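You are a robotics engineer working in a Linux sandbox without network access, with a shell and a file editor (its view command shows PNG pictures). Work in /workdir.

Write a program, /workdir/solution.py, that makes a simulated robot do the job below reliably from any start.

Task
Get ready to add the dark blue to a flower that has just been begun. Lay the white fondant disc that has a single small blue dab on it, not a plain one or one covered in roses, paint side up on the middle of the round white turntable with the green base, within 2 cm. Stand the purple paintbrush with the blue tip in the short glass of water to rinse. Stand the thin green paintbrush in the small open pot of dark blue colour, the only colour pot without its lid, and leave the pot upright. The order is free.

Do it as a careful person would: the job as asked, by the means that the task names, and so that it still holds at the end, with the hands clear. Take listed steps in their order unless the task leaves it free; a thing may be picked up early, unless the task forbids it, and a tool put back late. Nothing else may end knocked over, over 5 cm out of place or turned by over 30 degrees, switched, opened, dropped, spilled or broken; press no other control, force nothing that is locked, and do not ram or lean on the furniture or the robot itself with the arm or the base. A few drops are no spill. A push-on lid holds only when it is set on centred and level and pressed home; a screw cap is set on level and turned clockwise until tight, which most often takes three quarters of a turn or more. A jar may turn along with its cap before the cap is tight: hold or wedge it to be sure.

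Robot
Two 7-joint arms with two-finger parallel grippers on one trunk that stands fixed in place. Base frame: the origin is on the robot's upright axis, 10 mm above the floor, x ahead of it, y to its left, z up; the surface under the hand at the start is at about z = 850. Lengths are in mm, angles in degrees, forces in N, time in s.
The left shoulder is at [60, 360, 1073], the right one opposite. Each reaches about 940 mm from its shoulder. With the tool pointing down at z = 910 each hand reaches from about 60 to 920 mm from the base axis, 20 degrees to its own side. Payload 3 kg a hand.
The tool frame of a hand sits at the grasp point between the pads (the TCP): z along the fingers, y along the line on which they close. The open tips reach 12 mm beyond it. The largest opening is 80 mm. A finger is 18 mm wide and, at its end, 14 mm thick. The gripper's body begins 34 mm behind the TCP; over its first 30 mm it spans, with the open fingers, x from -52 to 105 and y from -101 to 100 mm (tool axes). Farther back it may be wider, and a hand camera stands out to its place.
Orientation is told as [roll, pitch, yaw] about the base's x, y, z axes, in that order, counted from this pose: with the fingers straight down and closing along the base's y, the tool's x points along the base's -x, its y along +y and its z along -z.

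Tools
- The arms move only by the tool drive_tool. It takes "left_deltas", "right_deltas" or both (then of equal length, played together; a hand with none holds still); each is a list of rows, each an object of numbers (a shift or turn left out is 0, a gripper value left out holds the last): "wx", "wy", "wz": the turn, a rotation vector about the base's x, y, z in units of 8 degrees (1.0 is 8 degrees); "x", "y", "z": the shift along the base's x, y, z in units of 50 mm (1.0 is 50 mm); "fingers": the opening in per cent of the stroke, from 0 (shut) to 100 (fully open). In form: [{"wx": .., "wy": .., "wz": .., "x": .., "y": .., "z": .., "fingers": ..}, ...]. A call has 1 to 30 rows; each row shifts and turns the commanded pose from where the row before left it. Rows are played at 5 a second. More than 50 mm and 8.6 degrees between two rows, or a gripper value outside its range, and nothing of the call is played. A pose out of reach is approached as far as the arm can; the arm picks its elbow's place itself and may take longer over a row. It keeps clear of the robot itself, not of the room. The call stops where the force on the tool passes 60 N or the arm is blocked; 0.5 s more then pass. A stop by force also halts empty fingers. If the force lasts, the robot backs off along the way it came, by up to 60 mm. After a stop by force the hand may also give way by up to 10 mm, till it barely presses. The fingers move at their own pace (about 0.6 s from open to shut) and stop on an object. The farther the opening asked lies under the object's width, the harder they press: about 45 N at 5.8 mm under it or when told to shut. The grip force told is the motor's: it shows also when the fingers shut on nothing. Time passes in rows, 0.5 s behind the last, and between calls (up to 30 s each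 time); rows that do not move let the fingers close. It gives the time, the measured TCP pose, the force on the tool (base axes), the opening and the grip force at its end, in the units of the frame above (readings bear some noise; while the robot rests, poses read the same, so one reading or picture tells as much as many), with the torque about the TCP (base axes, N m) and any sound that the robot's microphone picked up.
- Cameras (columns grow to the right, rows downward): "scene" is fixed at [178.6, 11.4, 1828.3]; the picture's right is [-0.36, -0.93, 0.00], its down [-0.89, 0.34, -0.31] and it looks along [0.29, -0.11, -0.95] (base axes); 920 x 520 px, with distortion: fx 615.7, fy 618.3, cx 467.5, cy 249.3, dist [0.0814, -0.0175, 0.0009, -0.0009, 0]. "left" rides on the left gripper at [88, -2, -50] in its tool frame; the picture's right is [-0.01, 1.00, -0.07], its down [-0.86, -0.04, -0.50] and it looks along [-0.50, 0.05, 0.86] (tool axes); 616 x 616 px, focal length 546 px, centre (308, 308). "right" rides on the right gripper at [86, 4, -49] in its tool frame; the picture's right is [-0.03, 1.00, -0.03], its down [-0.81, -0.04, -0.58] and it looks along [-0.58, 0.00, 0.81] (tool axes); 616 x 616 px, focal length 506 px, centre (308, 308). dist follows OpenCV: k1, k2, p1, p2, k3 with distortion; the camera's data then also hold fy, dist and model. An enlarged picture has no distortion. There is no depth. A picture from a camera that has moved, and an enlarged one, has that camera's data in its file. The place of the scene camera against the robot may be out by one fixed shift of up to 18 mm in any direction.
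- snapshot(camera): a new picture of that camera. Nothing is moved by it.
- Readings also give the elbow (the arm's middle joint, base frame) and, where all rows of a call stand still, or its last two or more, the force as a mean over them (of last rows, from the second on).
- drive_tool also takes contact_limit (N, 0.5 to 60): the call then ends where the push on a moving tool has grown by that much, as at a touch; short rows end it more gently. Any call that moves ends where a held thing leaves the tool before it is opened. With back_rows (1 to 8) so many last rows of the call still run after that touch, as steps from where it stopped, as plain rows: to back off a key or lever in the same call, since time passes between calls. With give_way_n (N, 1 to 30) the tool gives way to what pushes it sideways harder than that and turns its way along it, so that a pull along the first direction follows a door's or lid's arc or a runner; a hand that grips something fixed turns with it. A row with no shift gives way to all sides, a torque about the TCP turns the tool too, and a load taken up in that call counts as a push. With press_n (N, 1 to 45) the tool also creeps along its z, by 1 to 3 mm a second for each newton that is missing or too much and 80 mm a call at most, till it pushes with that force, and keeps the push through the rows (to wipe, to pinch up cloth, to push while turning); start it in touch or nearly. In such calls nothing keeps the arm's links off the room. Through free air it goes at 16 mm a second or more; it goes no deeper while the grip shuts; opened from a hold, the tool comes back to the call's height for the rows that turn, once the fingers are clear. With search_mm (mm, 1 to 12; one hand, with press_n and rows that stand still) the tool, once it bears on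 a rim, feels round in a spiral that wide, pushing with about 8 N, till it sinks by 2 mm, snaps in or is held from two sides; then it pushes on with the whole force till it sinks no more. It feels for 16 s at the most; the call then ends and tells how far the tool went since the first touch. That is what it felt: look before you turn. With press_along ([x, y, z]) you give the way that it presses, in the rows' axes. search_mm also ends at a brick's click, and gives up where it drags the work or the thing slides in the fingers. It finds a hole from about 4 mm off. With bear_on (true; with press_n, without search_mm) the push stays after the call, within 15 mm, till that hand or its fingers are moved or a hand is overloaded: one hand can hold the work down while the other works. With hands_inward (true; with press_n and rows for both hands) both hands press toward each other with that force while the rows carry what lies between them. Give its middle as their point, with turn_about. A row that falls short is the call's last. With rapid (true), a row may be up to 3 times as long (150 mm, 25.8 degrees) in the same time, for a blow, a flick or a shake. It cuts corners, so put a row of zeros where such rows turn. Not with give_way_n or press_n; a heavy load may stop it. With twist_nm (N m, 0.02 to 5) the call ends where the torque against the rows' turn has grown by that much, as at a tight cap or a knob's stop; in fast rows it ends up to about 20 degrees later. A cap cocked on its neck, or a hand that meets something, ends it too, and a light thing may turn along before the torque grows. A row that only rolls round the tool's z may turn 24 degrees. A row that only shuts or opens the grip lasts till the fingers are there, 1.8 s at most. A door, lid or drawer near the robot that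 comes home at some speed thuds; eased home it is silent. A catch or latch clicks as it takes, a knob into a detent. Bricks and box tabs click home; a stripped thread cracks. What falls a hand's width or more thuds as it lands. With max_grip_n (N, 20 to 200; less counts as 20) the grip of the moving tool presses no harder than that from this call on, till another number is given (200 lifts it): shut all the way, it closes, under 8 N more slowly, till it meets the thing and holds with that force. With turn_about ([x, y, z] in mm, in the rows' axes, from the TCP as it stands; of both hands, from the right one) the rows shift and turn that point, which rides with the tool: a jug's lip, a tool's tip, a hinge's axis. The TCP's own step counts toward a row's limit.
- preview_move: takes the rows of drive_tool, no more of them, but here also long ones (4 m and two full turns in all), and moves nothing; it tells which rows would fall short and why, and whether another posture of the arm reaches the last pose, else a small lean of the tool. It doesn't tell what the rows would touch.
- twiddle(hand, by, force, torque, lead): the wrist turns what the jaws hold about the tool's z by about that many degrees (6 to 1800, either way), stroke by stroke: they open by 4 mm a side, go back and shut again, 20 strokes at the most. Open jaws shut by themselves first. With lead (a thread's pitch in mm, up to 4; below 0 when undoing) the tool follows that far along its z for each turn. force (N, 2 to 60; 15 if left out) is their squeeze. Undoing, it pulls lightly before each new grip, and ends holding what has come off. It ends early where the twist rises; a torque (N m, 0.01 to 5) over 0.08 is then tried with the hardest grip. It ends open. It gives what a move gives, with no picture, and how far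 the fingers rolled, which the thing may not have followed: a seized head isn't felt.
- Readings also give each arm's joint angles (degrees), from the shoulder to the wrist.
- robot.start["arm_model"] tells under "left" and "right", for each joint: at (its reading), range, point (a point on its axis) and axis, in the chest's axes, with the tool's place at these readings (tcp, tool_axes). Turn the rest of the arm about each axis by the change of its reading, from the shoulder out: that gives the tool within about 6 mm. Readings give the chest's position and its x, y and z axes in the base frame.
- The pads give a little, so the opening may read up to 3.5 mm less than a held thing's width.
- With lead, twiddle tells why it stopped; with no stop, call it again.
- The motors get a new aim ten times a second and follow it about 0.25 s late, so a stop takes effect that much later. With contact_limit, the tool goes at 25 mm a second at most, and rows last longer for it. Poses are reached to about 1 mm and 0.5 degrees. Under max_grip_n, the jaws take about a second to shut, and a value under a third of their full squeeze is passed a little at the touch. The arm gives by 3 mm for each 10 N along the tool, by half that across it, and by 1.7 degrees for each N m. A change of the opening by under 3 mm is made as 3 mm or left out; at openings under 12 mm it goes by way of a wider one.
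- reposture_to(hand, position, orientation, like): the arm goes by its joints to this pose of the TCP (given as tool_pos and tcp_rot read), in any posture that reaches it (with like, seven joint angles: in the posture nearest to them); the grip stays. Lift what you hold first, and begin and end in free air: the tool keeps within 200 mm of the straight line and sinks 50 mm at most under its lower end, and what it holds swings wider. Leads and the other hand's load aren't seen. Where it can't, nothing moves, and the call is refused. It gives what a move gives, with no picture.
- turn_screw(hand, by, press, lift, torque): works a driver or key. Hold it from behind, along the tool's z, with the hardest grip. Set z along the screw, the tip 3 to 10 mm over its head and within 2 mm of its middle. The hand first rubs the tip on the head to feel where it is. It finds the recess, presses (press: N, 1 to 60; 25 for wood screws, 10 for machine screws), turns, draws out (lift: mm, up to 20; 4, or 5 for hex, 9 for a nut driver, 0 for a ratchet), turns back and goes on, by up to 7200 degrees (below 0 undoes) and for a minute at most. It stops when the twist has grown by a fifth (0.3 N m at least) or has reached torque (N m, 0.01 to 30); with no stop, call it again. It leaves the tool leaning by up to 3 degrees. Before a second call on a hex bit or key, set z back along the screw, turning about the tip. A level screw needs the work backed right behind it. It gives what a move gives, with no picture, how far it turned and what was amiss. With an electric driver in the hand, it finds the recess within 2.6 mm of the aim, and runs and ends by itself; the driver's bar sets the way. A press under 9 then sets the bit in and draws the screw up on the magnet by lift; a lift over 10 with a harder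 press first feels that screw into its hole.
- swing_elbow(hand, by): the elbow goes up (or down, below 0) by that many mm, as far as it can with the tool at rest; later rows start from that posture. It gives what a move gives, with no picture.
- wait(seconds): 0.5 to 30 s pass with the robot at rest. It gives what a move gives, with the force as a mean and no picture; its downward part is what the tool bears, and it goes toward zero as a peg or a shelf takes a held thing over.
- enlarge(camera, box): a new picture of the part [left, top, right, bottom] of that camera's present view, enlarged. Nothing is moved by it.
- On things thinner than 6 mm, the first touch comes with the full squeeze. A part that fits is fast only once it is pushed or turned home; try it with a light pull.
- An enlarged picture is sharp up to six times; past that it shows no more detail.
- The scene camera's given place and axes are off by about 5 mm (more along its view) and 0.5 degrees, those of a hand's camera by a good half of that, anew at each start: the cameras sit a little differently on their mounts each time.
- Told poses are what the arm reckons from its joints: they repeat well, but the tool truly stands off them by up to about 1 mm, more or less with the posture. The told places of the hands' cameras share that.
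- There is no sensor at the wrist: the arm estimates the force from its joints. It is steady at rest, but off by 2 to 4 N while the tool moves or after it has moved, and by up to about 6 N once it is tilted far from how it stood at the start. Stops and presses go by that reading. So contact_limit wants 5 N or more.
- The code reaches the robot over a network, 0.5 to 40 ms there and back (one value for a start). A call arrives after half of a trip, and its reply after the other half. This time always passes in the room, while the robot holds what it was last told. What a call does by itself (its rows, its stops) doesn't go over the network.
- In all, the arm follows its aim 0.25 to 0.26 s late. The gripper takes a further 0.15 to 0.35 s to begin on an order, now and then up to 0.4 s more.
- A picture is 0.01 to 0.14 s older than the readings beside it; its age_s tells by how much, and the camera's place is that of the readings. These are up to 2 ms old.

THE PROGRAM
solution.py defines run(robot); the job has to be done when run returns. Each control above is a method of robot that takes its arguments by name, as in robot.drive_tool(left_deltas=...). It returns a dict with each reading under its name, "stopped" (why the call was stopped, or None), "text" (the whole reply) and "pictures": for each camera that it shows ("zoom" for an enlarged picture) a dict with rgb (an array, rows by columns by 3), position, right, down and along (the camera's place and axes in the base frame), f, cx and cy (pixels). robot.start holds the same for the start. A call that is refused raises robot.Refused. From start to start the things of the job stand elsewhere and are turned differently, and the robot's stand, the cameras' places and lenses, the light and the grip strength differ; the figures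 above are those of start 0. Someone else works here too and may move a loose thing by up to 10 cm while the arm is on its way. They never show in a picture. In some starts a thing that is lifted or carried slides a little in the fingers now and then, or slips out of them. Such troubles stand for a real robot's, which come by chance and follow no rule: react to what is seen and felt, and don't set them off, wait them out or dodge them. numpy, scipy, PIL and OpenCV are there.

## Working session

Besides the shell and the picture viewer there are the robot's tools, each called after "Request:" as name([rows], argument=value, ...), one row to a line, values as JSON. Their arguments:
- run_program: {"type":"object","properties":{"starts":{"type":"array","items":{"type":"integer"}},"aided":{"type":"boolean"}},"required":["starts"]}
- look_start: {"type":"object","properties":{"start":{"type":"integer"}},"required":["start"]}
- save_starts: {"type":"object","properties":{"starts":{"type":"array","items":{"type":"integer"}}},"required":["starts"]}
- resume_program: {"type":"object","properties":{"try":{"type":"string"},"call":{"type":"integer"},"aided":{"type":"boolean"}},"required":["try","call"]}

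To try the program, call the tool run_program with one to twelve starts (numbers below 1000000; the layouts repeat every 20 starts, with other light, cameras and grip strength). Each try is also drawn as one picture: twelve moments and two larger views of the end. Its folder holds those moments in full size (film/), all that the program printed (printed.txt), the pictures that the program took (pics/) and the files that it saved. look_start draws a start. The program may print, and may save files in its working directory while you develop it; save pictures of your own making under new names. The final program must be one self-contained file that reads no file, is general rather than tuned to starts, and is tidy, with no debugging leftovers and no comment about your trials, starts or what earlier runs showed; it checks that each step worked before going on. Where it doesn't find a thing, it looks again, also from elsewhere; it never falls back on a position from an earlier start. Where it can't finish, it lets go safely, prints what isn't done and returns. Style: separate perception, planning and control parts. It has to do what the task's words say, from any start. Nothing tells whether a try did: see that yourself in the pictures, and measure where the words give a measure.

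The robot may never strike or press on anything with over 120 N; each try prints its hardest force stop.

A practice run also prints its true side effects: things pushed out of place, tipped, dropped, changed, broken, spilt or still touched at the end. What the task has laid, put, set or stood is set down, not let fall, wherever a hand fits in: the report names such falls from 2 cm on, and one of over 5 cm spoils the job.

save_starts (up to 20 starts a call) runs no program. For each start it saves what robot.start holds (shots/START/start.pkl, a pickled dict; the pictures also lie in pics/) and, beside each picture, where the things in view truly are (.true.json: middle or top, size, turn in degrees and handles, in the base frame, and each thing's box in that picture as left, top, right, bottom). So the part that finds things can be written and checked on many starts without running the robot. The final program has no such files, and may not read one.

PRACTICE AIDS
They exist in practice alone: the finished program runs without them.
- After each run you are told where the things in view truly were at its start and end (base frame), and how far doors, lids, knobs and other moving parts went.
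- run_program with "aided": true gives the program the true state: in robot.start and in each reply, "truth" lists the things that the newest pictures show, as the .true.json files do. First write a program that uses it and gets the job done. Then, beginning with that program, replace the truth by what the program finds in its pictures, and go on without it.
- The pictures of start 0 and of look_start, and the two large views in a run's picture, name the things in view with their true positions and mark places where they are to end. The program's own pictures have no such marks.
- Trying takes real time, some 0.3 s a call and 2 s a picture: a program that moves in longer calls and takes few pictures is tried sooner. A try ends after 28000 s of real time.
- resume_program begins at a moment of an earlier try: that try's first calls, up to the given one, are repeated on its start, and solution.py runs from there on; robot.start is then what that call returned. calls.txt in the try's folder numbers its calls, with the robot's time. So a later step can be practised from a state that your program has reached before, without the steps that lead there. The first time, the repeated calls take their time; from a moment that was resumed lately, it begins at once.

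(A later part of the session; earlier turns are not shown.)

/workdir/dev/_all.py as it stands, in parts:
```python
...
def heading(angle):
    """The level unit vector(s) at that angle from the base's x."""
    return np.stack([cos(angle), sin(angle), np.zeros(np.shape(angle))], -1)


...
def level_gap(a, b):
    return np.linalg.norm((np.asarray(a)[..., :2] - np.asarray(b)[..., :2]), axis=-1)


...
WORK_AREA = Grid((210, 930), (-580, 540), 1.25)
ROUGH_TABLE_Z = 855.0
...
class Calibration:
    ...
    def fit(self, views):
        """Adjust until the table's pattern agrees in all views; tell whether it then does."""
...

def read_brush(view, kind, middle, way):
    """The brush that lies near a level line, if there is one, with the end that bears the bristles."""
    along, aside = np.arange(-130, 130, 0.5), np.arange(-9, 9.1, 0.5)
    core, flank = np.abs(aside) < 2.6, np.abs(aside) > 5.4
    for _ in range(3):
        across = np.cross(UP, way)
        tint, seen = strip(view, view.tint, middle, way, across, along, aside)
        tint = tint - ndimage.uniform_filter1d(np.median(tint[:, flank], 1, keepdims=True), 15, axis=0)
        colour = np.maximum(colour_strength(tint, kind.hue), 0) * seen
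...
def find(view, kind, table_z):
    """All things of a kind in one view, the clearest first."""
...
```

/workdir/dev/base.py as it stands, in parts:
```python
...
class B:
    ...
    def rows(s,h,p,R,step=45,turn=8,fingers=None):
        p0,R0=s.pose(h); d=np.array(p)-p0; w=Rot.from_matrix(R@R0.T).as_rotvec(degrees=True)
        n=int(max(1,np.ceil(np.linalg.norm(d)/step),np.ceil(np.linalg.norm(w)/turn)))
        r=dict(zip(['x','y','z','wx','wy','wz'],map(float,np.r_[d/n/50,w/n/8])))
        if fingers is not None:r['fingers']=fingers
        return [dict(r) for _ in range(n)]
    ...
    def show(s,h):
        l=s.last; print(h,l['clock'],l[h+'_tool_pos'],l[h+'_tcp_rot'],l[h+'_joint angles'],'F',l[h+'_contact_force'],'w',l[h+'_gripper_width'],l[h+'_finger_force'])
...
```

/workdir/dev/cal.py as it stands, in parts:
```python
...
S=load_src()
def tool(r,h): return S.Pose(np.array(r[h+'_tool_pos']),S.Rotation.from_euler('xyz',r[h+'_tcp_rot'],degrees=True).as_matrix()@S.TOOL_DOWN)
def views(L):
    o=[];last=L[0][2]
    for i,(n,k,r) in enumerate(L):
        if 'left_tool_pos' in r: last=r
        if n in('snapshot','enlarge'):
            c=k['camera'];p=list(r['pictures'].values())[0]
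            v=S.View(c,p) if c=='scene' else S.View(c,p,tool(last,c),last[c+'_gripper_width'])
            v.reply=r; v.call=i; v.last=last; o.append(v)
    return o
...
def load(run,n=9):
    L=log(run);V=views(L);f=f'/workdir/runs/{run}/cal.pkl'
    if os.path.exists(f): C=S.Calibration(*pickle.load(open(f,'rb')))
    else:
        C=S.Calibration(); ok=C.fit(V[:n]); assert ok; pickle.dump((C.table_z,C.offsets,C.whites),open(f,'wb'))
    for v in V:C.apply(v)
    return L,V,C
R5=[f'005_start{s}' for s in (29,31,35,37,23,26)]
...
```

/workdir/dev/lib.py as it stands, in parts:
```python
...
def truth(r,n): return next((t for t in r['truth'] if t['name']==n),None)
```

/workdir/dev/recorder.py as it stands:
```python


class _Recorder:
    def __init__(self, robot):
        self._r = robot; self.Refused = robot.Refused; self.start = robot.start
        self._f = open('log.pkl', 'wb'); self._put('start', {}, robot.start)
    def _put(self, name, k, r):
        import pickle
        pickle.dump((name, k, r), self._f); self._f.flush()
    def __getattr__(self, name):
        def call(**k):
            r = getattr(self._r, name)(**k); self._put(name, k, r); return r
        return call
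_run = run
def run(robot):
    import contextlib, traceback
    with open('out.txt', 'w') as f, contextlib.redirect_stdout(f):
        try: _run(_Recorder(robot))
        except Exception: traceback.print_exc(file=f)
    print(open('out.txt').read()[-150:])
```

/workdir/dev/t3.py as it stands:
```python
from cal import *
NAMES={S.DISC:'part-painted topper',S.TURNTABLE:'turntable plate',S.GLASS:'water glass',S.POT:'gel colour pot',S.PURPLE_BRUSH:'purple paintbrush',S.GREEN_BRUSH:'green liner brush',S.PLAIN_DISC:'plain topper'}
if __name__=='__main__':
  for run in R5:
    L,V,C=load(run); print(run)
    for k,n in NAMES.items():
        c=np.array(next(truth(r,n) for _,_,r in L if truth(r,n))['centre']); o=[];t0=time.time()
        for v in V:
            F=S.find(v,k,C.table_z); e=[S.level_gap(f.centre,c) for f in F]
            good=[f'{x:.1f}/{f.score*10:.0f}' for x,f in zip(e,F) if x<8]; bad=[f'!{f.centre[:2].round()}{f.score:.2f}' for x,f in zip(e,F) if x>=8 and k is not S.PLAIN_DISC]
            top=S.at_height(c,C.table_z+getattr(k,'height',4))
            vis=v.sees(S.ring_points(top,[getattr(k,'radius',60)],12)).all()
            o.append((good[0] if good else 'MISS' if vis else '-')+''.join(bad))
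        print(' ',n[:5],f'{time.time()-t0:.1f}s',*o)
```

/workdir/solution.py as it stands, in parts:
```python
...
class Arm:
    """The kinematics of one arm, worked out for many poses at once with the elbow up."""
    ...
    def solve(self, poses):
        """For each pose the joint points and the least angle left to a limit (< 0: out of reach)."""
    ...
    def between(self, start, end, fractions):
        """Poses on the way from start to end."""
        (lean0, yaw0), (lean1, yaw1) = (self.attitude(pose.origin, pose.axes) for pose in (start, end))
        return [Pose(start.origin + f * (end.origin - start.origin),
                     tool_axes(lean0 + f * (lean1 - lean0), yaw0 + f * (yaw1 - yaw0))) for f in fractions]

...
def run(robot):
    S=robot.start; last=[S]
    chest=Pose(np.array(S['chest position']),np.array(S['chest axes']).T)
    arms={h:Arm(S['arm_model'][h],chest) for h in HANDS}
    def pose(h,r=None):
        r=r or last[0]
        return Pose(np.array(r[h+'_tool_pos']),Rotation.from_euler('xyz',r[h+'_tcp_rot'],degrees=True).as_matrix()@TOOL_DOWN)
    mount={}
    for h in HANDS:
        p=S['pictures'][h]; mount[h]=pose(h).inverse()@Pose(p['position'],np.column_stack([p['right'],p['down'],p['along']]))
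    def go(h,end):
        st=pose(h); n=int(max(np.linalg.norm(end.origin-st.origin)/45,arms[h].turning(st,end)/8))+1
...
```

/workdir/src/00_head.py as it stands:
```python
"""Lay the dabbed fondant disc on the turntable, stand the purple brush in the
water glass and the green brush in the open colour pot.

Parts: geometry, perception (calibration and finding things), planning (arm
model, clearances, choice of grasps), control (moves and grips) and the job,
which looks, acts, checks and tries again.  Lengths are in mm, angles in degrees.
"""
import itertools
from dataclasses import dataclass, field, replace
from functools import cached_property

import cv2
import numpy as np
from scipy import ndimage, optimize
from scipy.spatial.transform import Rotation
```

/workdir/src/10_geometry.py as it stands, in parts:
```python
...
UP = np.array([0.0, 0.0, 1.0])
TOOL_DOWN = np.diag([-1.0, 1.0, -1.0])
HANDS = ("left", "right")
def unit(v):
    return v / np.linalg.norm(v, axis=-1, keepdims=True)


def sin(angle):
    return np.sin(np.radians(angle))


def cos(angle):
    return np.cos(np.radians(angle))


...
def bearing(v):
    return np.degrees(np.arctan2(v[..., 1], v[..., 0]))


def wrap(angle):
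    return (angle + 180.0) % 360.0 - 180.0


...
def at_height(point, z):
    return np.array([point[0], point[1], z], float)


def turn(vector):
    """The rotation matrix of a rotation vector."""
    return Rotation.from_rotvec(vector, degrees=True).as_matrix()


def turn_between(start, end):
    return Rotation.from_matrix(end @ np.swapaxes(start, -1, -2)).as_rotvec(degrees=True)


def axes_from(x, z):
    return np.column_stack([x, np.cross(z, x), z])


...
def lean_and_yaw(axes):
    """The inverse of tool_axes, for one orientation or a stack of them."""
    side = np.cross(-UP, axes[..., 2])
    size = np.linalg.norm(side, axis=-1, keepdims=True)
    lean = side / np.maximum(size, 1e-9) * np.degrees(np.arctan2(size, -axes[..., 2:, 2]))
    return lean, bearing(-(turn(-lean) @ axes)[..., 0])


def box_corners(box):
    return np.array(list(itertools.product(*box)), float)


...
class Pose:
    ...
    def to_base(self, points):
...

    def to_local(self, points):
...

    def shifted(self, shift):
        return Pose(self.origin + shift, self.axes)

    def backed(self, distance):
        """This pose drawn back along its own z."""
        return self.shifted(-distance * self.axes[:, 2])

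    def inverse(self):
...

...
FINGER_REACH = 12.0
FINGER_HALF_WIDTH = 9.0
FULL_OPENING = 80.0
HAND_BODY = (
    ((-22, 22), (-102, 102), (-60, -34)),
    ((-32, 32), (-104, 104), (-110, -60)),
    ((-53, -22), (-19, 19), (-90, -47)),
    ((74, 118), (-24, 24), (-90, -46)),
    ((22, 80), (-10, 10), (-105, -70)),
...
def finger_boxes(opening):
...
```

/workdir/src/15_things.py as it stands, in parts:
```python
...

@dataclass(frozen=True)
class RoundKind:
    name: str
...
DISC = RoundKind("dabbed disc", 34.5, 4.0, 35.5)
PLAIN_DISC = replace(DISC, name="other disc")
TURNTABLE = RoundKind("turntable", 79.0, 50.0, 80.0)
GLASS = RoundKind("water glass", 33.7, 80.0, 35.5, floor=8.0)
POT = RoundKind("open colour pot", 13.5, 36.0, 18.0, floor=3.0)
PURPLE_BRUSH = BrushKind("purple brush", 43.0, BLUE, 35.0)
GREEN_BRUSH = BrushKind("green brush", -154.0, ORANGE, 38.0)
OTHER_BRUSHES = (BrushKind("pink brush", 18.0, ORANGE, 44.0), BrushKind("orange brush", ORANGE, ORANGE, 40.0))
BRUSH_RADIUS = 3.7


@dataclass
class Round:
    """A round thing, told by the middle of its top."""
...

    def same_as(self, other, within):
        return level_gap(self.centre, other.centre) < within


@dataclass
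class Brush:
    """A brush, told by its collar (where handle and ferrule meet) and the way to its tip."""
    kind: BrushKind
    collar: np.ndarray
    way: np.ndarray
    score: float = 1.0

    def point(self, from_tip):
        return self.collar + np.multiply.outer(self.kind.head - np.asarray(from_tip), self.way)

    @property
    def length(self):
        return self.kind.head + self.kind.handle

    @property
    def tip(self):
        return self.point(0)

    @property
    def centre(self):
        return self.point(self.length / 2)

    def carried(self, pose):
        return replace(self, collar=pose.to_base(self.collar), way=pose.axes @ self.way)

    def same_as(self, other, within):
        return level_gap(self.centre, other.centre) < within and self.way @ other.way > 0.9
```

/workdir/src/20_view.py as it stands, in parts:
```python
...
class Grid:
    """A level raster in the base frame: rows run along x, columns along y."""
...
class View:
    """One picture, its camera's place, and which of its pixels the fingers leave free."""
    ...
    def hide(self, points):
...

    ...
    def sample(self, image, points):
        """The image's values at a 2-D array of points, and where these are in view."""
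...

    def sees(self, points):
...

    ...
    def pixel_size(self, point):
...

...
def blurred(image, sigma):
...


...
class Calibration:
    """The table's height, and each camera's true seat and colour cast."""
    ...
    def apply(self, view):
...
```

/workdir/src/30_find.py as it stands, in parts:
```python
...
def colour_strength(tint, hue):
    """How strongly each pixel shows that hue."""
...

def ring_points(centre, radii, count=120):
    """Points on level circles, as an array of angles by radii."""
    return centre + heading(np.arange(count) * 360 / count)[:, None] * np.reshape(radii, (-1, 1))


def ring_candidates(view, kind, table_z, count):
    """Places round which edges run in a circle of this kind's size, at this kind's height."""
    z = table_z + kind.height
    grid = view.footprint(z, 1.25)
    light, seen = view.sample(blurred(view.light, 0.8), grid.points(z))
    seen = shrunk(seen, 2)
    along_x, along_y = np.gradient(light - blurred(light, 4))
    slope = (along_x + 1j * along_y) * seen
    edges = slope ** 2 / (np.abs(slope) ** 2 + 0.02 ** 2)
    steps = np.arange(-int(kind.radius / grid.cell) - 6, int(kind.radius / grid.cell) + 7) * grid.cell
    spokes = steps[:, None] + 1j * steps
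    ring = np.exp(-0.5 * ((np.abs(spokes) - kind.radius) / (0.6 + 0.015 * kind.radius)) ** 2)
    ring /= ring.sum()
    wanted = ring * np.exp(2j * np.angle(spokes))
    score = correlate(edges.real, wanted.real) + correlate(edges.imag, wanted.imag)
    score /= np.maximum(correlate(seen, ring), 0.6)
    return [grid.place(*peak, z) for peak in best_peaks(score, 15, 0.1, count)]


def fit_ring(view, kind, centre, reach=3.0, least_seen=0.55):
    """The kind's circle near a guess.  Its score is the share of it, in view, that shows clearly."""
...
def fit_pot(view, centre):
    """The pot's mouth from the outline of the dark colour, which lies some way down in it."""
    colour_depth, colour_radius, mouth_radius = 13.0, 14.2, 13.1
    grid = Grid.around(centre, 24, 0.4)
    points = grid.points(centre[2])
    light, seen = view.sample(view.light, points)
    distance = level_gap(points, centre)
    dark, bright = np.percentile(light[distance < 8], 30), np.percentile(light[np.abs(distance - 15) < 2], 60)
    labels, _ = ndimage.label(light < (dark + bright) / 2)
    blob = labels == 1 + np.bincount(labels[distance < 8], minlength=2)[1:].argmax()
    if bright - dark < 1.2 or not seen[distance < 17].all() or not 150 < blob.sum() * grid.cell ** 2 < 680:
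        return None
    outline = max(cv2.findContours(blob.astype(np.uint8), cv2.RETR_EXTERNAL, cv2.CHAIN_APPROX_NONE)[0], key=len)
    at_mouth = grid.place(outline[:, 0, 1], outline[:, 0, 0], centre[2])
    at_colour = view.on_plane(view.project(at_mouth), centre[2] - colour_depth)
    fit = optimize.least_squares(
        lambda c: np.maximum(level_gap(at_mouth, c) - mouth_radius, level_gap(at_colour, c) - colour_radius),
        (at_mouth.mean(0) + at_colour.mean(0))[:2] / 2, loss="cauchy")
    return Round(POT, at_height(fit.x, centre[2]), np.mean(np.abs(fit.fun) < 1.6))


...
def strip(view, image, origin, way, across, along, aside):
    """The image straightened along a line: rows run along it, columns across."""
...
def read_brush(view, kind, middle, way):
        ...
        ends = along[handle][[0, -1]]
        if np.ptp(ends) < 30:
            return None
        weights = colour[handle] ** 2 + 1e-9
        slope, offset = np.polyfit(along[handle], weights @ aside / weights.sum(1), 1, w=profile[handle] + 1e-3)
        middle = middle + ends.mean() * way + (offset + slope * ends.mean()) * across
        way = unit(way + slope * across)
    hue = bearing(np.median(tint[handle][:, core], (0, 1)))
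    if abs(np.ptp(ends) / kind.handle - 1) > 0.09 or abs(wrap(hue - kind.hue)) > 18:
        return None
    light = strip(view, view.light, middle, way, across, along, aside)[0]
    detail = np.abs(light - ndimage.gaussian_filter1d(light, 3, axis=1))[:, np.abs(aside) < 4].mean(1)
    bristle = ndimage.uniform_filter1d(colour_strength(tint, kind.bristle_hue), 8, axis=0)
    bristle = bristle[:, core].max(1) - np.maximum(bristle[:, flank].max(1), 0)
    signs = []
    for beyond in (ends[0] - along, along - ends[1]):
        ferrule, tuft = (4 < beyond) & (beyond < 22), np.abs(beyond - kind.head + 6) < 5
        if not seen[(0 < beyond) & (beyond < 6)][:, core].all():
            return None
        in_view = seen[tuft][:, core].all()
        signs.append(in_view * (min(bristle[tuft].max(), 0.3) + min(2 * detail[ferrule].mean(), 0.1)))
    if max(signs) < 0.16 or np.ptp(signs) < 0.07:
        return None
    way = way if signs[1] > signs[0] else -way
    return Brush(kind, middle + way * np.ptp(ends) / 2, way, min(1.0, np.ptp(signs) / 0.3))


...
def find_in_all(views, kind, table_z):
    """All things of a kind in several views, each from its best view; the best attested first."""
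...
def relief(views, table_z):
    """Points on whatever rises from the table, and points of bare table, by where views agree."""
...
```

View /workdir/view/h.png

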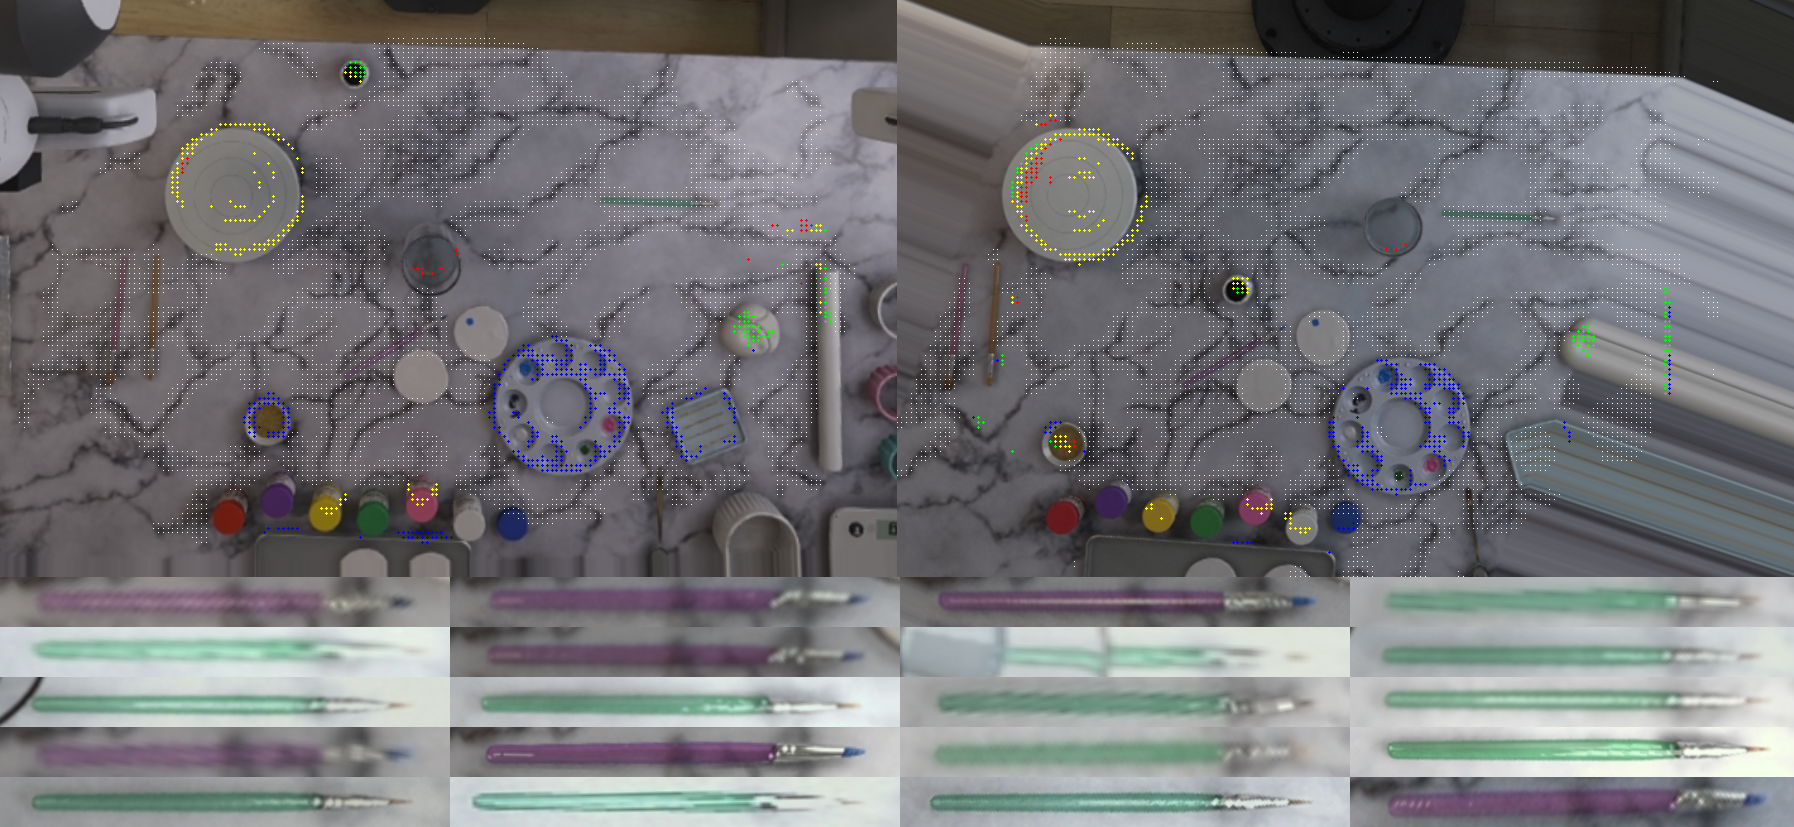

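```bash
cd /workdir/dev; cat > spy.py <<'E'
import sys
def spy(fn,name,show):
    "run fn(); call show(locals, line, result) whenever function `name` returns"
    def prof(fr,ev,arg):
        if ev=='return' and fr.f_code.co_name==name: show(fr.f_locals,fr.f_lineno,arg)
    sys.setprofile(prof)
    try: return fn()
    finally: sys.setprofile(None)
E
cat > t5.py <<'E'
from t3 import *
from spy import spy
for run in R5:
    L,V,C=load(run)
    for k in (S.PURPLE_BRUSH,S.GREEN_BRUSH):
        t=truth(L[0][2],NAMES[k]);c=np.array(t['centre']);u=-S.heading(t['yaw'])
        for v in V:
            if v.sees([c+80*u,c-80*u]).all() and not S.find(v,k,C.table_z):
                print(k.name[:3],v.camera,round(v.pixel_size(c),1),end=' ')
                spy(lambda:S.find(v,k,C.table_z),'read_brush',lambda l,n,r: S.level_gap(l['middle'],c)<40 and print(np.ptp(l.get('ends',0)),round(l.get('hue',0)),np.round(np.array(l.get('signs',[]))*100),end=' | '));print()
E
python3 t5.py
```

```text
pur scene 2.0 111.0 43 [ 3. 10.] | 
pur right 1.0 112.0 45 [ 4. 15.] | 
pur right 0.7 113.0 42 [] | 
gre scene 2.0 115.0 -154 [13.  0.] | 
gre right 1.3 114.5 -154 [11.  0.] | 
pur right 1.0 112.0 44 [ 4. 15.] | 
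gre right 1.3 85.0 -158 [] | 85.0 -158 [] | 
gre right 1.1 113.0 -152 [11.  5.] | 
gre right 0.8 116.0 -156 [12. 11.] | 
gre right 0.7 114.0 -152 [16.  3.] | 
gre scene 2.1 114.5 -156 [ 0. 11.] | 
gre right 1.0 116.0 -150 [ 0. 13.] | 
pur scene 2.1 111.5 46 [ 3. 14.] | 
pur right 0.6 112.0 44 [4.] | 
gre scene 1.9 114.0 -149 [ 1. 12.] | 
gre right 0.6 115.0 -147 [ 1. 16.] | 
gre left 0.9 114.0 -155 [ 0. 16.] | 
gre right 1.2 117.0 -166 [ 1. 10.] | 
gre right 0.9 115.0 -157 [ 2. 15.] | 
pur right 0.9 54.5 37 [] | 54.5 37 [] | 
```

```bash
cd /workdir; python3 - <<'E'
p='src/30_find.py';s=open(p).read()
s=s.replace("abs(wrap(hue - kind.hue)) > 18","abs(wrap(hue - kind.hue)) > 15")
s=s.replace("if max(signs) < 0.16 or np.ptp(signs) < 0.07:","if max(signs) < 0.09 or min(signs) < -0.06 or np.ptp(signs) < 0.06:")
s=s.replace('''    blob = labels == 1 + np.bincount(labels[distance < 8], minlength=2)[1:].argmax()
''','''    blob = np.zeros(grid.shape, np.uint8)
    pieces = np.argwhere((labels > 0) & np.isin(labels, labels[distance < 8]))
    if len(pieces):
        cv2.fillConvexPoly(blob, cv2.convexHull(pieces[:, ::-1].astype(np.int32)), 1)
''').replace("cv2.findContours(blob.astype(np.uint8), ","cv2.findContours(blob, ")
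s=s.replace("np.percentile(light[distance < 8], 30)","np.percentile(light[distance < 8], 20)")
open(p,'w').write(s)
p='src/15_things.py';s=open(p).read()
s=s.replace('''    def same_as(self, other, within):
        return level_gap(self.centre, other.centre) < within

''','''    @property
    def foot_z(self):
        return self.centre[2] - self.kind.height

    def carried(self, pose):
        return replace(self, centre=pose.to_base(self.centre))

    def same_as(self, other, within):
        return level_gap(self.centre, other.centre) < within

    def balls(self):
        """Its top and wall as rows of x, y, z, radius."""
        circles = [(self.kind.girth, depth) for depth in np.arange(0, self.kind.height, 16)]
        circles += [(radius, 0) for radius in np.arange(self.kind.girth - 16, 0, -16)]
        return as_balls(np.concatenate([ring_points(self.centre - depth * UP, radius, int(radius * 0.7) + 3)[:, 0]
                                        for radius, depth in circles]), 0.5)

''')
s=s.replace('''    def carried(self, pose):
        return replace(self, collar''','''    @property
    def foot_z(self):
        return self.centre[2] - BRUSH_RADIUS

    def carried(self, pose):
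        return replace(self, collar''')
s=s.rstrip('\n')+'''

    def balls(self):
        return as_balls(self.point(np.linspace(0, self.length, 20)), BRUSH_RADIUS)

'''
s=s.replace("BRUSH_RADIUS = 3.7\n","BRUSH_RADIUS = 3.7\nDESTINATION = {DISC: TURNTABLE, PURPLE_BRUSH: GLASS, GREEN_BRUSH: POT}\n")
open(p,'w').write(s)
p='src/30_find.py';s=open(p).read()
a=s.index('def ring_points');b=s.index('def ring_candidates');rp=s[a:b];s=s[:a]+s[b:];open(p,'w').write(s)
p='src/10_geometry.py';s=open(p).read()
s=s.replace('@dataclass\nclass Pose',rp+'''def as_balls(points, radius):
    return np.column_stack([points, np.broadcast_to(radius, len(points))])


@dataclass
class Pose''');open(p,'w').write(s)
E
cat > src/35_checks.py <<'E'

# =============================================================================
# Perception: checks at close range
# =============================================================================

@dataclass
class Trace:
    """A brush's collar and the breadth of its handle, as they show in the plane where it is expected."""
    collar: np.ndarray
    breadth: float


def trace_handle(view, brush):
    """Measure a brush that lies between the fingers of the view's own hand, or just beyond them."""
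    step = 0.1
    along, aside = np.arange(-70, 45, 0.25), np.arange(-16, 16, step)
    across = unit(np.cross(view.tool.axes[:, 2], brush.way))
    tint, seen = strip(view, view.tint, brush.collar, brush.way, across, along, aside)
    seen = seen[:, np.abs(aside) < 7].all(1)
    colour = (tint @ heading(brush.kind.hue)[:2]) * seen[:, None]
    core = ndimage.uniform_filter1d(colour, 50, axis=1)
    flank = ndimage.uniform_filter1d(colour, 20, axis=1)
    ridge = core - (np.roll(flank, 60, 1) + np.roll(flank, -60, 1)) / 2
    column = np.argmax(np.clip(ridge, 0, 0.3).sum(0) * (np.abs(aside) < 9))
    profile = np.clip(ridge[:, column], 0, np.sort(ridge[:, column])[-40])
    drop = np.convolve(profile, np.r_[-np.ones(32), np.ones(32)] / 32, "same")
    row = np.argmax(drop)
    shaft = seen & (np.abs(along - along[row] + 12) < 9)
    if drop[row] < 0.08 or shaft.sum() < 24 or not seen[row:row + 10].all():
        return None
    slope = ndimage.gaussian_filter1d(colour[shaft].mean(0), 4, order=1)
    edges = []
    for side in (-1, 1):
        weight = np.maximum(-side * slope, 0) * (np.abs(aside - aside[column] - side * 3.5) < 2.2)
        weight = np.maximum(weight - 0.4 * weight.max(), 0) + 1e-12
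        edges.append(weight @ aside / weight.sum())
    return Trace(brush.collar + along[row] * brush.way + np.mean(edges) * across, edges[1] - edges[0])


def slipped_brush(eye, grip, brush, before, now):
    """The held brush after sliding through and turning about the grip, from two traces of it.

    All is in the tool frame.  A slide moves the collar across the picture; a turn takes the handle
    towards or away from the camera, which shows in its breadth."""
    def moved(slip):
        swing = turn([0, slip[1], 0])
        return replace(brush, collar=grip + swing @ (brush.collar + slip[0] * brush.way - grip), way=swing @ brush.way)

    def as_traced(point):
        normal = np.cross([0, 1, 0], brush.way)
        scale = (brush.collar - eye) @ normal / ((point - eye) @ normal)
        return (eye + scale * (point - eye) - brush.collar) @ brush.way, scale

    def misses(slip):
        guess = moved(slip)
        shift = as_traced(guess.collar)[0] - (now.collar - before.collar) @ brush.way
        growth = as_traced(guess.collar - 12 * guess.way)[1] - now.breadth / before.breadth
        return [shift / 0.4, growth / 0.015, slip[0] / 15, slip[1] / 15]

    if np.abs(misses([0, 0])).max() < 2.5:
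        return brush
    return moved(optimize.least_squares(misses, [0.0, 0.0]).x)


def find_standing_brush(views, kind, vessel):
    """The brush with its tip on the vessel's bottom and its shaft on the rim that all views agree on."""
    shape = vessel.kind
    steps = np.linspace(-1, 1, 15) * (shape.girth - 1)
    tips = np.array([(x, y, shape.floor - shape.height) for x in steps for y in steps if np.hypot(x, y) < shape.girth])
    rests = ring_points(np.zeros(3), shape.radius - 5, 90)
    ways = unit(tips - rests).reshape(-1, 3)
    tips = vessel.centre + np.tile(tips, (len(rests), 1))
    length = kind.head + kind.handle
    handles = tips[:, None] - ways[:, None] * np.linspace(0.4 * length, length - 4, 12)[:, None]
    shares = []
    for view in views:
        size = int(15 / view.pixel_size(vessel.centre))
        colour = blurred(colour_strength(view.tint, kind.hue), 1)
        thin = cv2.morphologyEx(colour, cv2.MORPH_TOPHAT, np.ones((size, size), np.uint8))
        shown, seen = view.sample(blurred(np.float32((thin > 0.08) & (colour > 0.06)), 1), handles)
        shares.append((shown * seen).mean(1))
    share = np.min(shares, 0)
    best = share.argmax()
    return Brush(kind, tips[best] - kind.head * ways[best], ways[best], share[best]) if share[best] > 0.6 else None

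E
cat > src/50_plan.py <<'E'

@dataclass
class Layout:
    """What is known of the table: the job's things by kind, other things, and unnamed relief."""
    table_z: float = ROUGH_TABLE_Z
    things: dict = field(default_factory=dict)
    others: list = field(default_factory=list)
    clutter: np.ndarray = field(default_factory=lambda: np.zeros((0, 3)))
    bare: np.ndarray = field(default_factory=lambda: np.zeros((0, 3)))

    def balls(self, without=()):
        things = [thing for kind, thing in self.things.items() if kind not in without] + self.others
        return np.concatenate([np.zeros((0, 4))] + [thing.balls() for thing in things])

    def set_relief(self, raised, bare):
        for thing in self.things.values():
            if isinstance(thing, Round) and thing.kind is not DISC:
                raised = raised[level_gap(raised, thing.centre) > thing.kind.girth + 20]
        self.clutter, self.bare = raised, bare


@dataclass
class Choice:
    """A pose for one hand and what it costs; with it, where the thing concerned will then be."""
    cost: float
    hand: str
    pose: Pose
    outcome: object = None


def cheapest(choices):
    return min((c for c in choices if c and np.isfinite(c.cost)), key=lambda choice: choice.cost, default=None)


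def shortfall(room, wanted, least):
    """Nothing with the wanted room, 1 with none, and infinite under the least."""
    return np.where(room < least, np.inf, np.maximum(1 - room / wanted, 0) ** 2)


def room_between(these, those):
    """The least gap between each set of balls in a stack and one other set."""
    if not these.shape[-2] or not len(those):
        return np.full(these.shape[:-2], np.inf)
    flat = these.reshape(-1, 4)
    gaps = (distance.cdist(flat[:, :3], those[:, :3]) - those[:, 3]).min(1) - flat[:, 3]
    return gaps.reshape(these.shape[:-1]).min(-1)


def room_for_boxes(poses, boxes, balls):
    """For each pose, the least gap between boxes in its frame and a set of balls."""
    boxes = np.array(boxes, float)
    middles, halves = boxes.mean(2)[:, None], np.ptp(boxes, axis=2)[:, None] / 2
    bounds = boxes[..., 0].min(0) - 45, boxes[..., 1].max(0) + 45
    room = []
    for pose in poses:
        local = pose.to_local(balls[:, :3])
        near = ((local + balls[:, 3:] > bounds[0]) & (local - balls[:, 3:] < bounds[1])).all(1)
        beyond = np.abs(local[near] - middles) - halves
        gaps = np.linalg.norm(np.maximum(beyond, 0), axis=2) + np.minimum(beyond.max(2), 0) - balls[near, 3]
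        room.append(gaps.min(initial=45.0))
    return np.array(room)


def grasp_pose(point, support_z, yaw, pitch):
    """Fingertips on the support round a point.  Pitch leans the hand so that its camera's side rises."""
    ahead = -heading(yaw)
    axes = axes_from(ahead * cos(pitch) + UP * sin(pitch), ahead * sin(pitch) - UP * cos(pitch))
    corner = np.clip(-pitch / 30, -1, 1) * (FINGER_HALF_WIDTH - 2)
    pad = axes @ [corner, 0, FINGER_REACH - 2]
    return Pose(at_height(point - pad, support_z + FINGER_REACH * cos(pitch) + FINGER_HALF_WIDTH * abs(sin(pitch))), axes)


def camera_pose(target, reach, yaw, slant):
    along = heading(yaw) * sin(slant) - UP * cos(slant)
    return Pose(target - reach * along, axes_from(heading(yaw + 90), along))


def standing_brush(kind, vessel, towards, lean, off_centre, over_floor=0.0):
    """A brush in a vessel, leaning towards a bearing and passing the mouth that far off its centre."""
    way = -(UP * cos(lean) + heading(towards) * sin(lean))
    depth = vessel.kind.height - vessel.kind.floor - over_floor
    tip = vessel.centre + off_centre * heading(towards) + way * depth / cos(lean)
    return Brush(kind, tip - kind.head * way, way)


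class Planner:
    """Chooses poses and ways by reach and by the room they leave."""

    BRUSH_OPENING = 22.0
    STANCE = {POT: (20.0, 1.5), GLASS: (25.0, 14.0)}    # lean, and distance off centre at the mouth
    RESTING_LEAN = 36.0
    HOVER = 55.0
    SURVEY = ((520, 230, 470, 0, 16), (560, 130, 440, -85, 30), (620, 170, 430, -160, 8), (520, -40, 450, -40, 14))

    def __init__(self, arms, mounts, upper_sight, layout):
        self.arms, self.mounts, self.upper_sight, self.layout = arms, mounts, upper_sight, layout

    # ---- fixed poses

    def rest(self, hand):
        return Pose(self.arms[hand].shoulder + [240, 0, 160], TOOL_DOWN)

    def survey(self, hand, variant=0):
        """High views of the hand's half of the table and of the middle, from several sides."""
        side = self.arms[hand].side
        shift = 70 * heading(120.0 * variant) if variant else np.zeros(3)
        poses = [camera_pose(np.array([x, side * y, self.layout.table_z]) + shift, reach, side * yaw, slant)
                 @ self.mounts[hand].inverse() for x, y, reach, yaw, slant in self.SURVEY]
        return [pose for pose, slack in zip(poses, self.arms[hand].solve(poses)[1]) if slack > 0]

    # ---- costs

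    def robot_balls(self, hand):
        """The other arm at rest, and both arms' columns."""
        other = HANDS[1 - HANDS.index(hand)]
        spots = [(0, -60, -60), (0, 60, -60), (0, 0, -30), (90, 0, -70), (0, 0, -150), (0, 0, -240),
                 (90, -70, -210), (90, 70, -210), (220, 0, -210)]
        columns = [arm.shoulder - drop * UP for arm in self.arms.values() for drop in (0, 110, 220)]
        return np.concatenate([as_balls(self.rest(other).to_base(spots), 85), as_balls(np.array(columns), 95)])

    def rooms(self, hand, poses, opening, held=None, without=()):
        """Per pose: slack in the joints, and room at the fingers, the body, the wrist and the held thing."""
        joints, slack = self.arms[hand].solve(poses)
        balls = np.concatenate([self.layout.balls(without), self.robot_balls(hand)])
        wrists = []
        for pose, points in zip(poses, joints):
            back = pose.to_base([(0, 0, -180), (0, 0, -245)])
            hinge = 70 * unit(np.cross(pose.axes[:, 2], points[5] - back[0]))
            forearm = points[5] + 0.3 * (points[3] - points[5])
            wrists.append(as_balls(np.vstack([back, points[5] + hinge, points[5] - hinge, forearm]), (52, 52, 62, 62, 70)))
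        wrists = np.array(wrists)
        corners = np.concatenate([box_corners(box) for box in HAND_BODY])
        lowest = np.array([pose.to_base(corners)[:, 2].min() for pose in poses])
        outermost = np.maximum(np.abs(wrists[..., 1]) - WORK_AREA.y[1], wrists[..., 0] - WORK_AREA.x[1]) + wrists[..., 3]
        loads = np.array([held.carried(pose).balls() if held else np.zeros((0, 4)) for pose in poses])
        return {"slack": slack,
                "fingers": room_for_boxes(poses, finger_boxes(opening), balls),
                "body": np.minimum(room_for_boxes(poses, HAND_BODY, balls), lowest - self.layout.table_z),
                "wrist": np.minimum(room_between(wrists, balls), -outermost.max(1)),
                "load": room_between(loads, balls)}

    def costs(self, hand, poses, opening, held=None, without=()):
        room = self.rooms(hand, poses, opening, held, without)
        unnamed = room_for_boxes(poses, list(HAND_BODY) + finger_boxes(opening), as_balls(self.layout.clutter, 0))
        return (2 * shortfall(room["slack"], 25, 2) + 6 * shortfall(room["fingers"], 14, 1.5)
                + 6 * shortfall(room["body"], 20, 4) + 4 * shortfall(room["wrist"], 40, 0)
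                + 6 * shortfall(room["load"], 25, 8) + 5 * shortfall(np.maximum(unnamed, -5), 10, -np.inf))

    def standing_costs(self, hand, poses, opening, without):
        """The costs of poses that are reached from straight above."""
        stages = [pose.shifted(rise * UP) for rise in (0, 20, self.HOVER, 110) for pose in poses]
        return self.costs(hand, stages, opening, without=without).reshape(4, -1).max(0)

    def turn_costs(self, hand, start, poses):
        arm = self.arms[hand]
        yaws = arm.attitude(np.array([pose.origin for pose in poses]), np.array([pose.axes for pose in poses]))[1]
        return np.abs(yaws - arm.attitude(start.origin, start.axes)[1]) / 400

    # ---- looking

    def look(self, hand, start, target, opening, held=None, unlike=()):
        """A close view of a point, past what the hand holds and from another side than earlier views."""
        poses, costs = [], []
        tall = self.layout.balls()
        tall = tall[(tall[:, 2] > target[2] + 10) & (level_gap(tall, target) > 45)]
        for yaw, slant, reach in itertools.product(range(0, 360, 20), (14, 24, 34), (270, 340)):
            camera = camera_pose(target, reach, yaw, slant)
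            if held:
                camera.axes = camera.axes @ turn([0, 13, 0] if isinstance(held, Brush) else [-11, 0, 0])
            sight = as_balls(np.linspace(target, camera.origin, 14), 25)
            likeness = sum(np.exp(-np.linalg.norm(camera.origin - eye) / 80) for eye in unlike)
            poses.append(camera @ self.mounts[hand].inverse())
            costs.append(slant / 100 + reach / 250 + 2 * likeness + 0.5 * (room_between(sight, tall) < 0))
        costs = costs + self.costs(hand, poses, opening, held) + self.turn_costs(hand, start, poses)
        return cheapest(Choice(cost, hand, pose) for cost, pose in zip(costs, poses))

    # ---- ways

    def way(self, hand, start, end, opening, held=None):
        """Up, across and down: the lowest way that is clear, and that takes no load over a vessel."""
        arm = self.arms[hand]
        vessels = [thing for kind, thing in self.layout.things.items() if held and kind in (GLASS, POT)]
        sideways = np.cross(UP, heading(bearing(end.origin - start.origin)))
        options = []
        for height, detour in itertools.product((115, 160, 210, 260) if held else (180, 230, 290), (0, 90, -90, 160, -160)):
            top = [Pose(at_height(pose.origin, max(pose.origin[2], self.layout.table_z + height)), pose.axes)
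                   for pose in (start, end)]
            if detour:
                top.insert(1, arm.between(*top, [0.5])[0].shifted(detour * sideways))
            poses = [pose for a, b in zip(top, top[1:]) for pose in arm.between(a, b, np.linspace(0, 1, 16))]
            room = {part: gaps.min() for part, gaps in self.rooms(hand, poses, opening, held).items()}
            cost = 10 * (room.pop("slack") < 0) + 10 * shortfall(min(room.values()), 18, -np.inf)
            for vessel in vessels:
                gaps = level_gap([held.carried(pose).centre for pose in poses], vessel.centre)
                cost += gaps.min() < min(vessel.kind.girth + 45, gaps[0] - 5, gaps[-1] - 5)
            options.append((cost + 0.02 * len(options), top + [end]))
            if cost < 0.02:
                break
        return min(options, key=lambda option: option[0])[1]

    # ---- taking

    def opening_for(self, kind):
        return FULL_OPENING if kind is DISC else self.BRUSH_OPENING

    def grasps(self, thing):
        """All ways to take the thing where it lies, the cheapest first."""
        choices = []
        for hand in HANDS:
            poses, costs = [], []
            if isinstance(thing, Round):
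                for yaw, pitch in itertools.product(range(0, 360, 6), (0, -12, 15)):
                    poses.append(grasp_pose(thing.centre, thing.foot_z, yaw, pitch))
                    costs.append(abs(pitch) / 10)
            else:
                for from_tip, pitch in itertools.product(range(74, 130, 6), (5, 15, 22, 30, 36)):
                    pose = grasp_pose(thing.point(from_tip), thing.foot_z, bearing(-thing.way), pitch)
                    seen = (pose @ self.mounts[hand]).to_local([thing.collar, thing.tip])
                    collar_room, tip_room = self.upper_sight[hand] + np.degrees(np.arctan2(seen[:, 1], seen[:, 2]))
                    poses.append(pose)
                    costs.append(abs(pitch - 30) / 40 + abs(from_tip - 92) / 60
                                 + shortfall(collar_room, 8, 3) + np.clip(-tip_room / 20, 0, 0.3))
            costs = costs + self.standing_costs(hand, poses, self.opening_for(thing.kind), (thing.kind,))
            choices += [Choice(cost, hand, pose) for cost, pose in zip(costs, poses) if np.isfinite(cost)]
        return sorted(choices, key=lambda choice: choice.cost)

    def grasp_for(self, thing, putting):
        """The cheapest grasp counted together with the putting (delivery or set_aside) that follows it."""
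        best = None
        grasps = self.grasps(thing)
        for hand in HANDS:
            tried = []
            for grasp in (grasp for grasp in grasps if grasp.hand == hand):
                held = thing.carried(grasp.pose.inverse())
                if best and grasp.cost + 0.2 > best.cost:
                    break
                if any(np.allclose(held.centre, centre, atol=0.1) for centre in tried):
                    continue
                tried.append(held.centre)
                put = putting(hand, grasp.pose, held)
                if put:
                    best = cheapest([best, Choice(grasp.cost + put.cost, hand, grasp.pose, put.outcome)])
        return best

    # ---- putting

    def laid(self, grasp, held, spot, support_z, step):
        """Poses that lay the held thing on a spot as it lay when taken, but for a turn about the upright."""
        lying = held.carried(grasp)
        centre = at_height(spot, lying.centre[2] - lying.foot_z + support_z)
        turned = [turn(UP * angle) @ grasp.axes for angle in range(0, 360, step)]
        return [Pose(centre - axes @ held.centre, axes) for axes in turned]

    def delivery(self, hand, grasp, held):
        """The pose in which to let go of the held thing at its destination."""
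        place = self.layout.things[DESTINATION[held.kind]]
        if isinstance(held, Brush):
            return self.insertion(hand, grasp, held, place)
        poses = self.laid(grasp, held, place.centre, place.centre[2], 15)
        costs = self.standing_costs(hand, poses, FULL_OPENING, (DISC, TURNTABLE)) + self.turn_costs(hand, grasp, poses)
        return cheapest(Choice(cost, hand, pose, held.carried(pose)) for cost, pose in zip(costs, poses))

    def inserted(self, held, vessel, towards):
        """The poses with the held brush's tip over the vessel's mouth, and down on its bottom."""
        lean, off_centre = self.STANCE[vessel.kind]
        brush = standing_brush(held.kind, vessel, towards, lean, off_centre, over_floor=1.5)
        wanted = axes_from(brush.way, heading(towards) * cos(lean) - UP * sin(lean))
        axes = wanted @ axes_from(held.way, unit(np.cross(held.way, [0, 1, 0]))).T
        down = Pose(brush.tip - axes @ held.tip, axes)
        return down.shifted(-brush.way * (vessel.centre[2] + 12 - brush.tip[2]) / cos(lean)), down

    def insertion(self, hand, grasp, held, vessel):
        bearings = range(0, 360, 20)
        over, down = zip(*(self.inserted(held, vessel, towards) for towards in bearings))
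        stages = list(down) + list(over) + [pose.backed(self.HOVER) for pose in down]
        costs = self.costs(hand, stages, self.BRUSH_OPENING, without=(held.kind,)).reshape(3, -1).max(0)
        resting = [standing_brush(held.kind, vessel, towards, self.RESTING_LEAN, vessel.kind.radius - 5) for towards in bearings]
        costs += self.turn_costs(hand, grasp, down) + 3 * shortfall(room_between(
            np.array([brush.balls()[6:] for brush in resting]), self.layout.balls((held.kind, vessel.kind))), 40, 0)
        for kind, thing in self.layout.things.items():
            if kind not in (held.kind, vessel.kind, DISC, TURNTABLE):
                costs += 1.5 * shortfall(level_gap([brush.point(brush.length) for brush in resting], thing.centre), 220, 0)
        return cheapest(Choice(cost, hand, pose, brush) for cost, pose, brush in zip(costs, down, resting))

    def set_aside(self, hand, grasp, held):
        """A pose in which to lay the held thing on bare table, roomy and in easy reach of both arms."""
        layout = self.layout
        spots = Grid((380, 660), (-240, 240), 20).points(layout.table_z).reshape(-1, 3)
        crowd = np.concatenate([layout.balls((held.kind,))[:, :3], layout.clutter, [[0, 0, 0]]])
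        room = distance.cdist(spots[:, :2], crowd[:, :2]).min(1)
        bareness = (distance.cdist(spots, layout.bare) < 60).sum(1)
        spot_costs = 4 * shortfall(room, 160, 45) + level_gap(spots, (470, 0)) / 200 + shortfall(bareness, 150, 20)
        choices = []
        for index in np.argsort(spot_costs)[:12:3]:
            poses = self.laid(grasp, held, spots[index], layout.table_z, 30)
            lying = [held.carried(pose) for pose in poses]
            gaps = room_between(np.array([thing.balls() for thing in lying]) * [1, 1, 0, 1], as_balls(crowd * [1, 1, 0], 0))
            costs = (spot_costs[index] + 3 * shortfall(gaps, 80, 8) + self.turn_costs(hand, grasp, poses)
                     + self.standing_costs(hand, poses, self.opening_for(held.kind), (held.kind,)))
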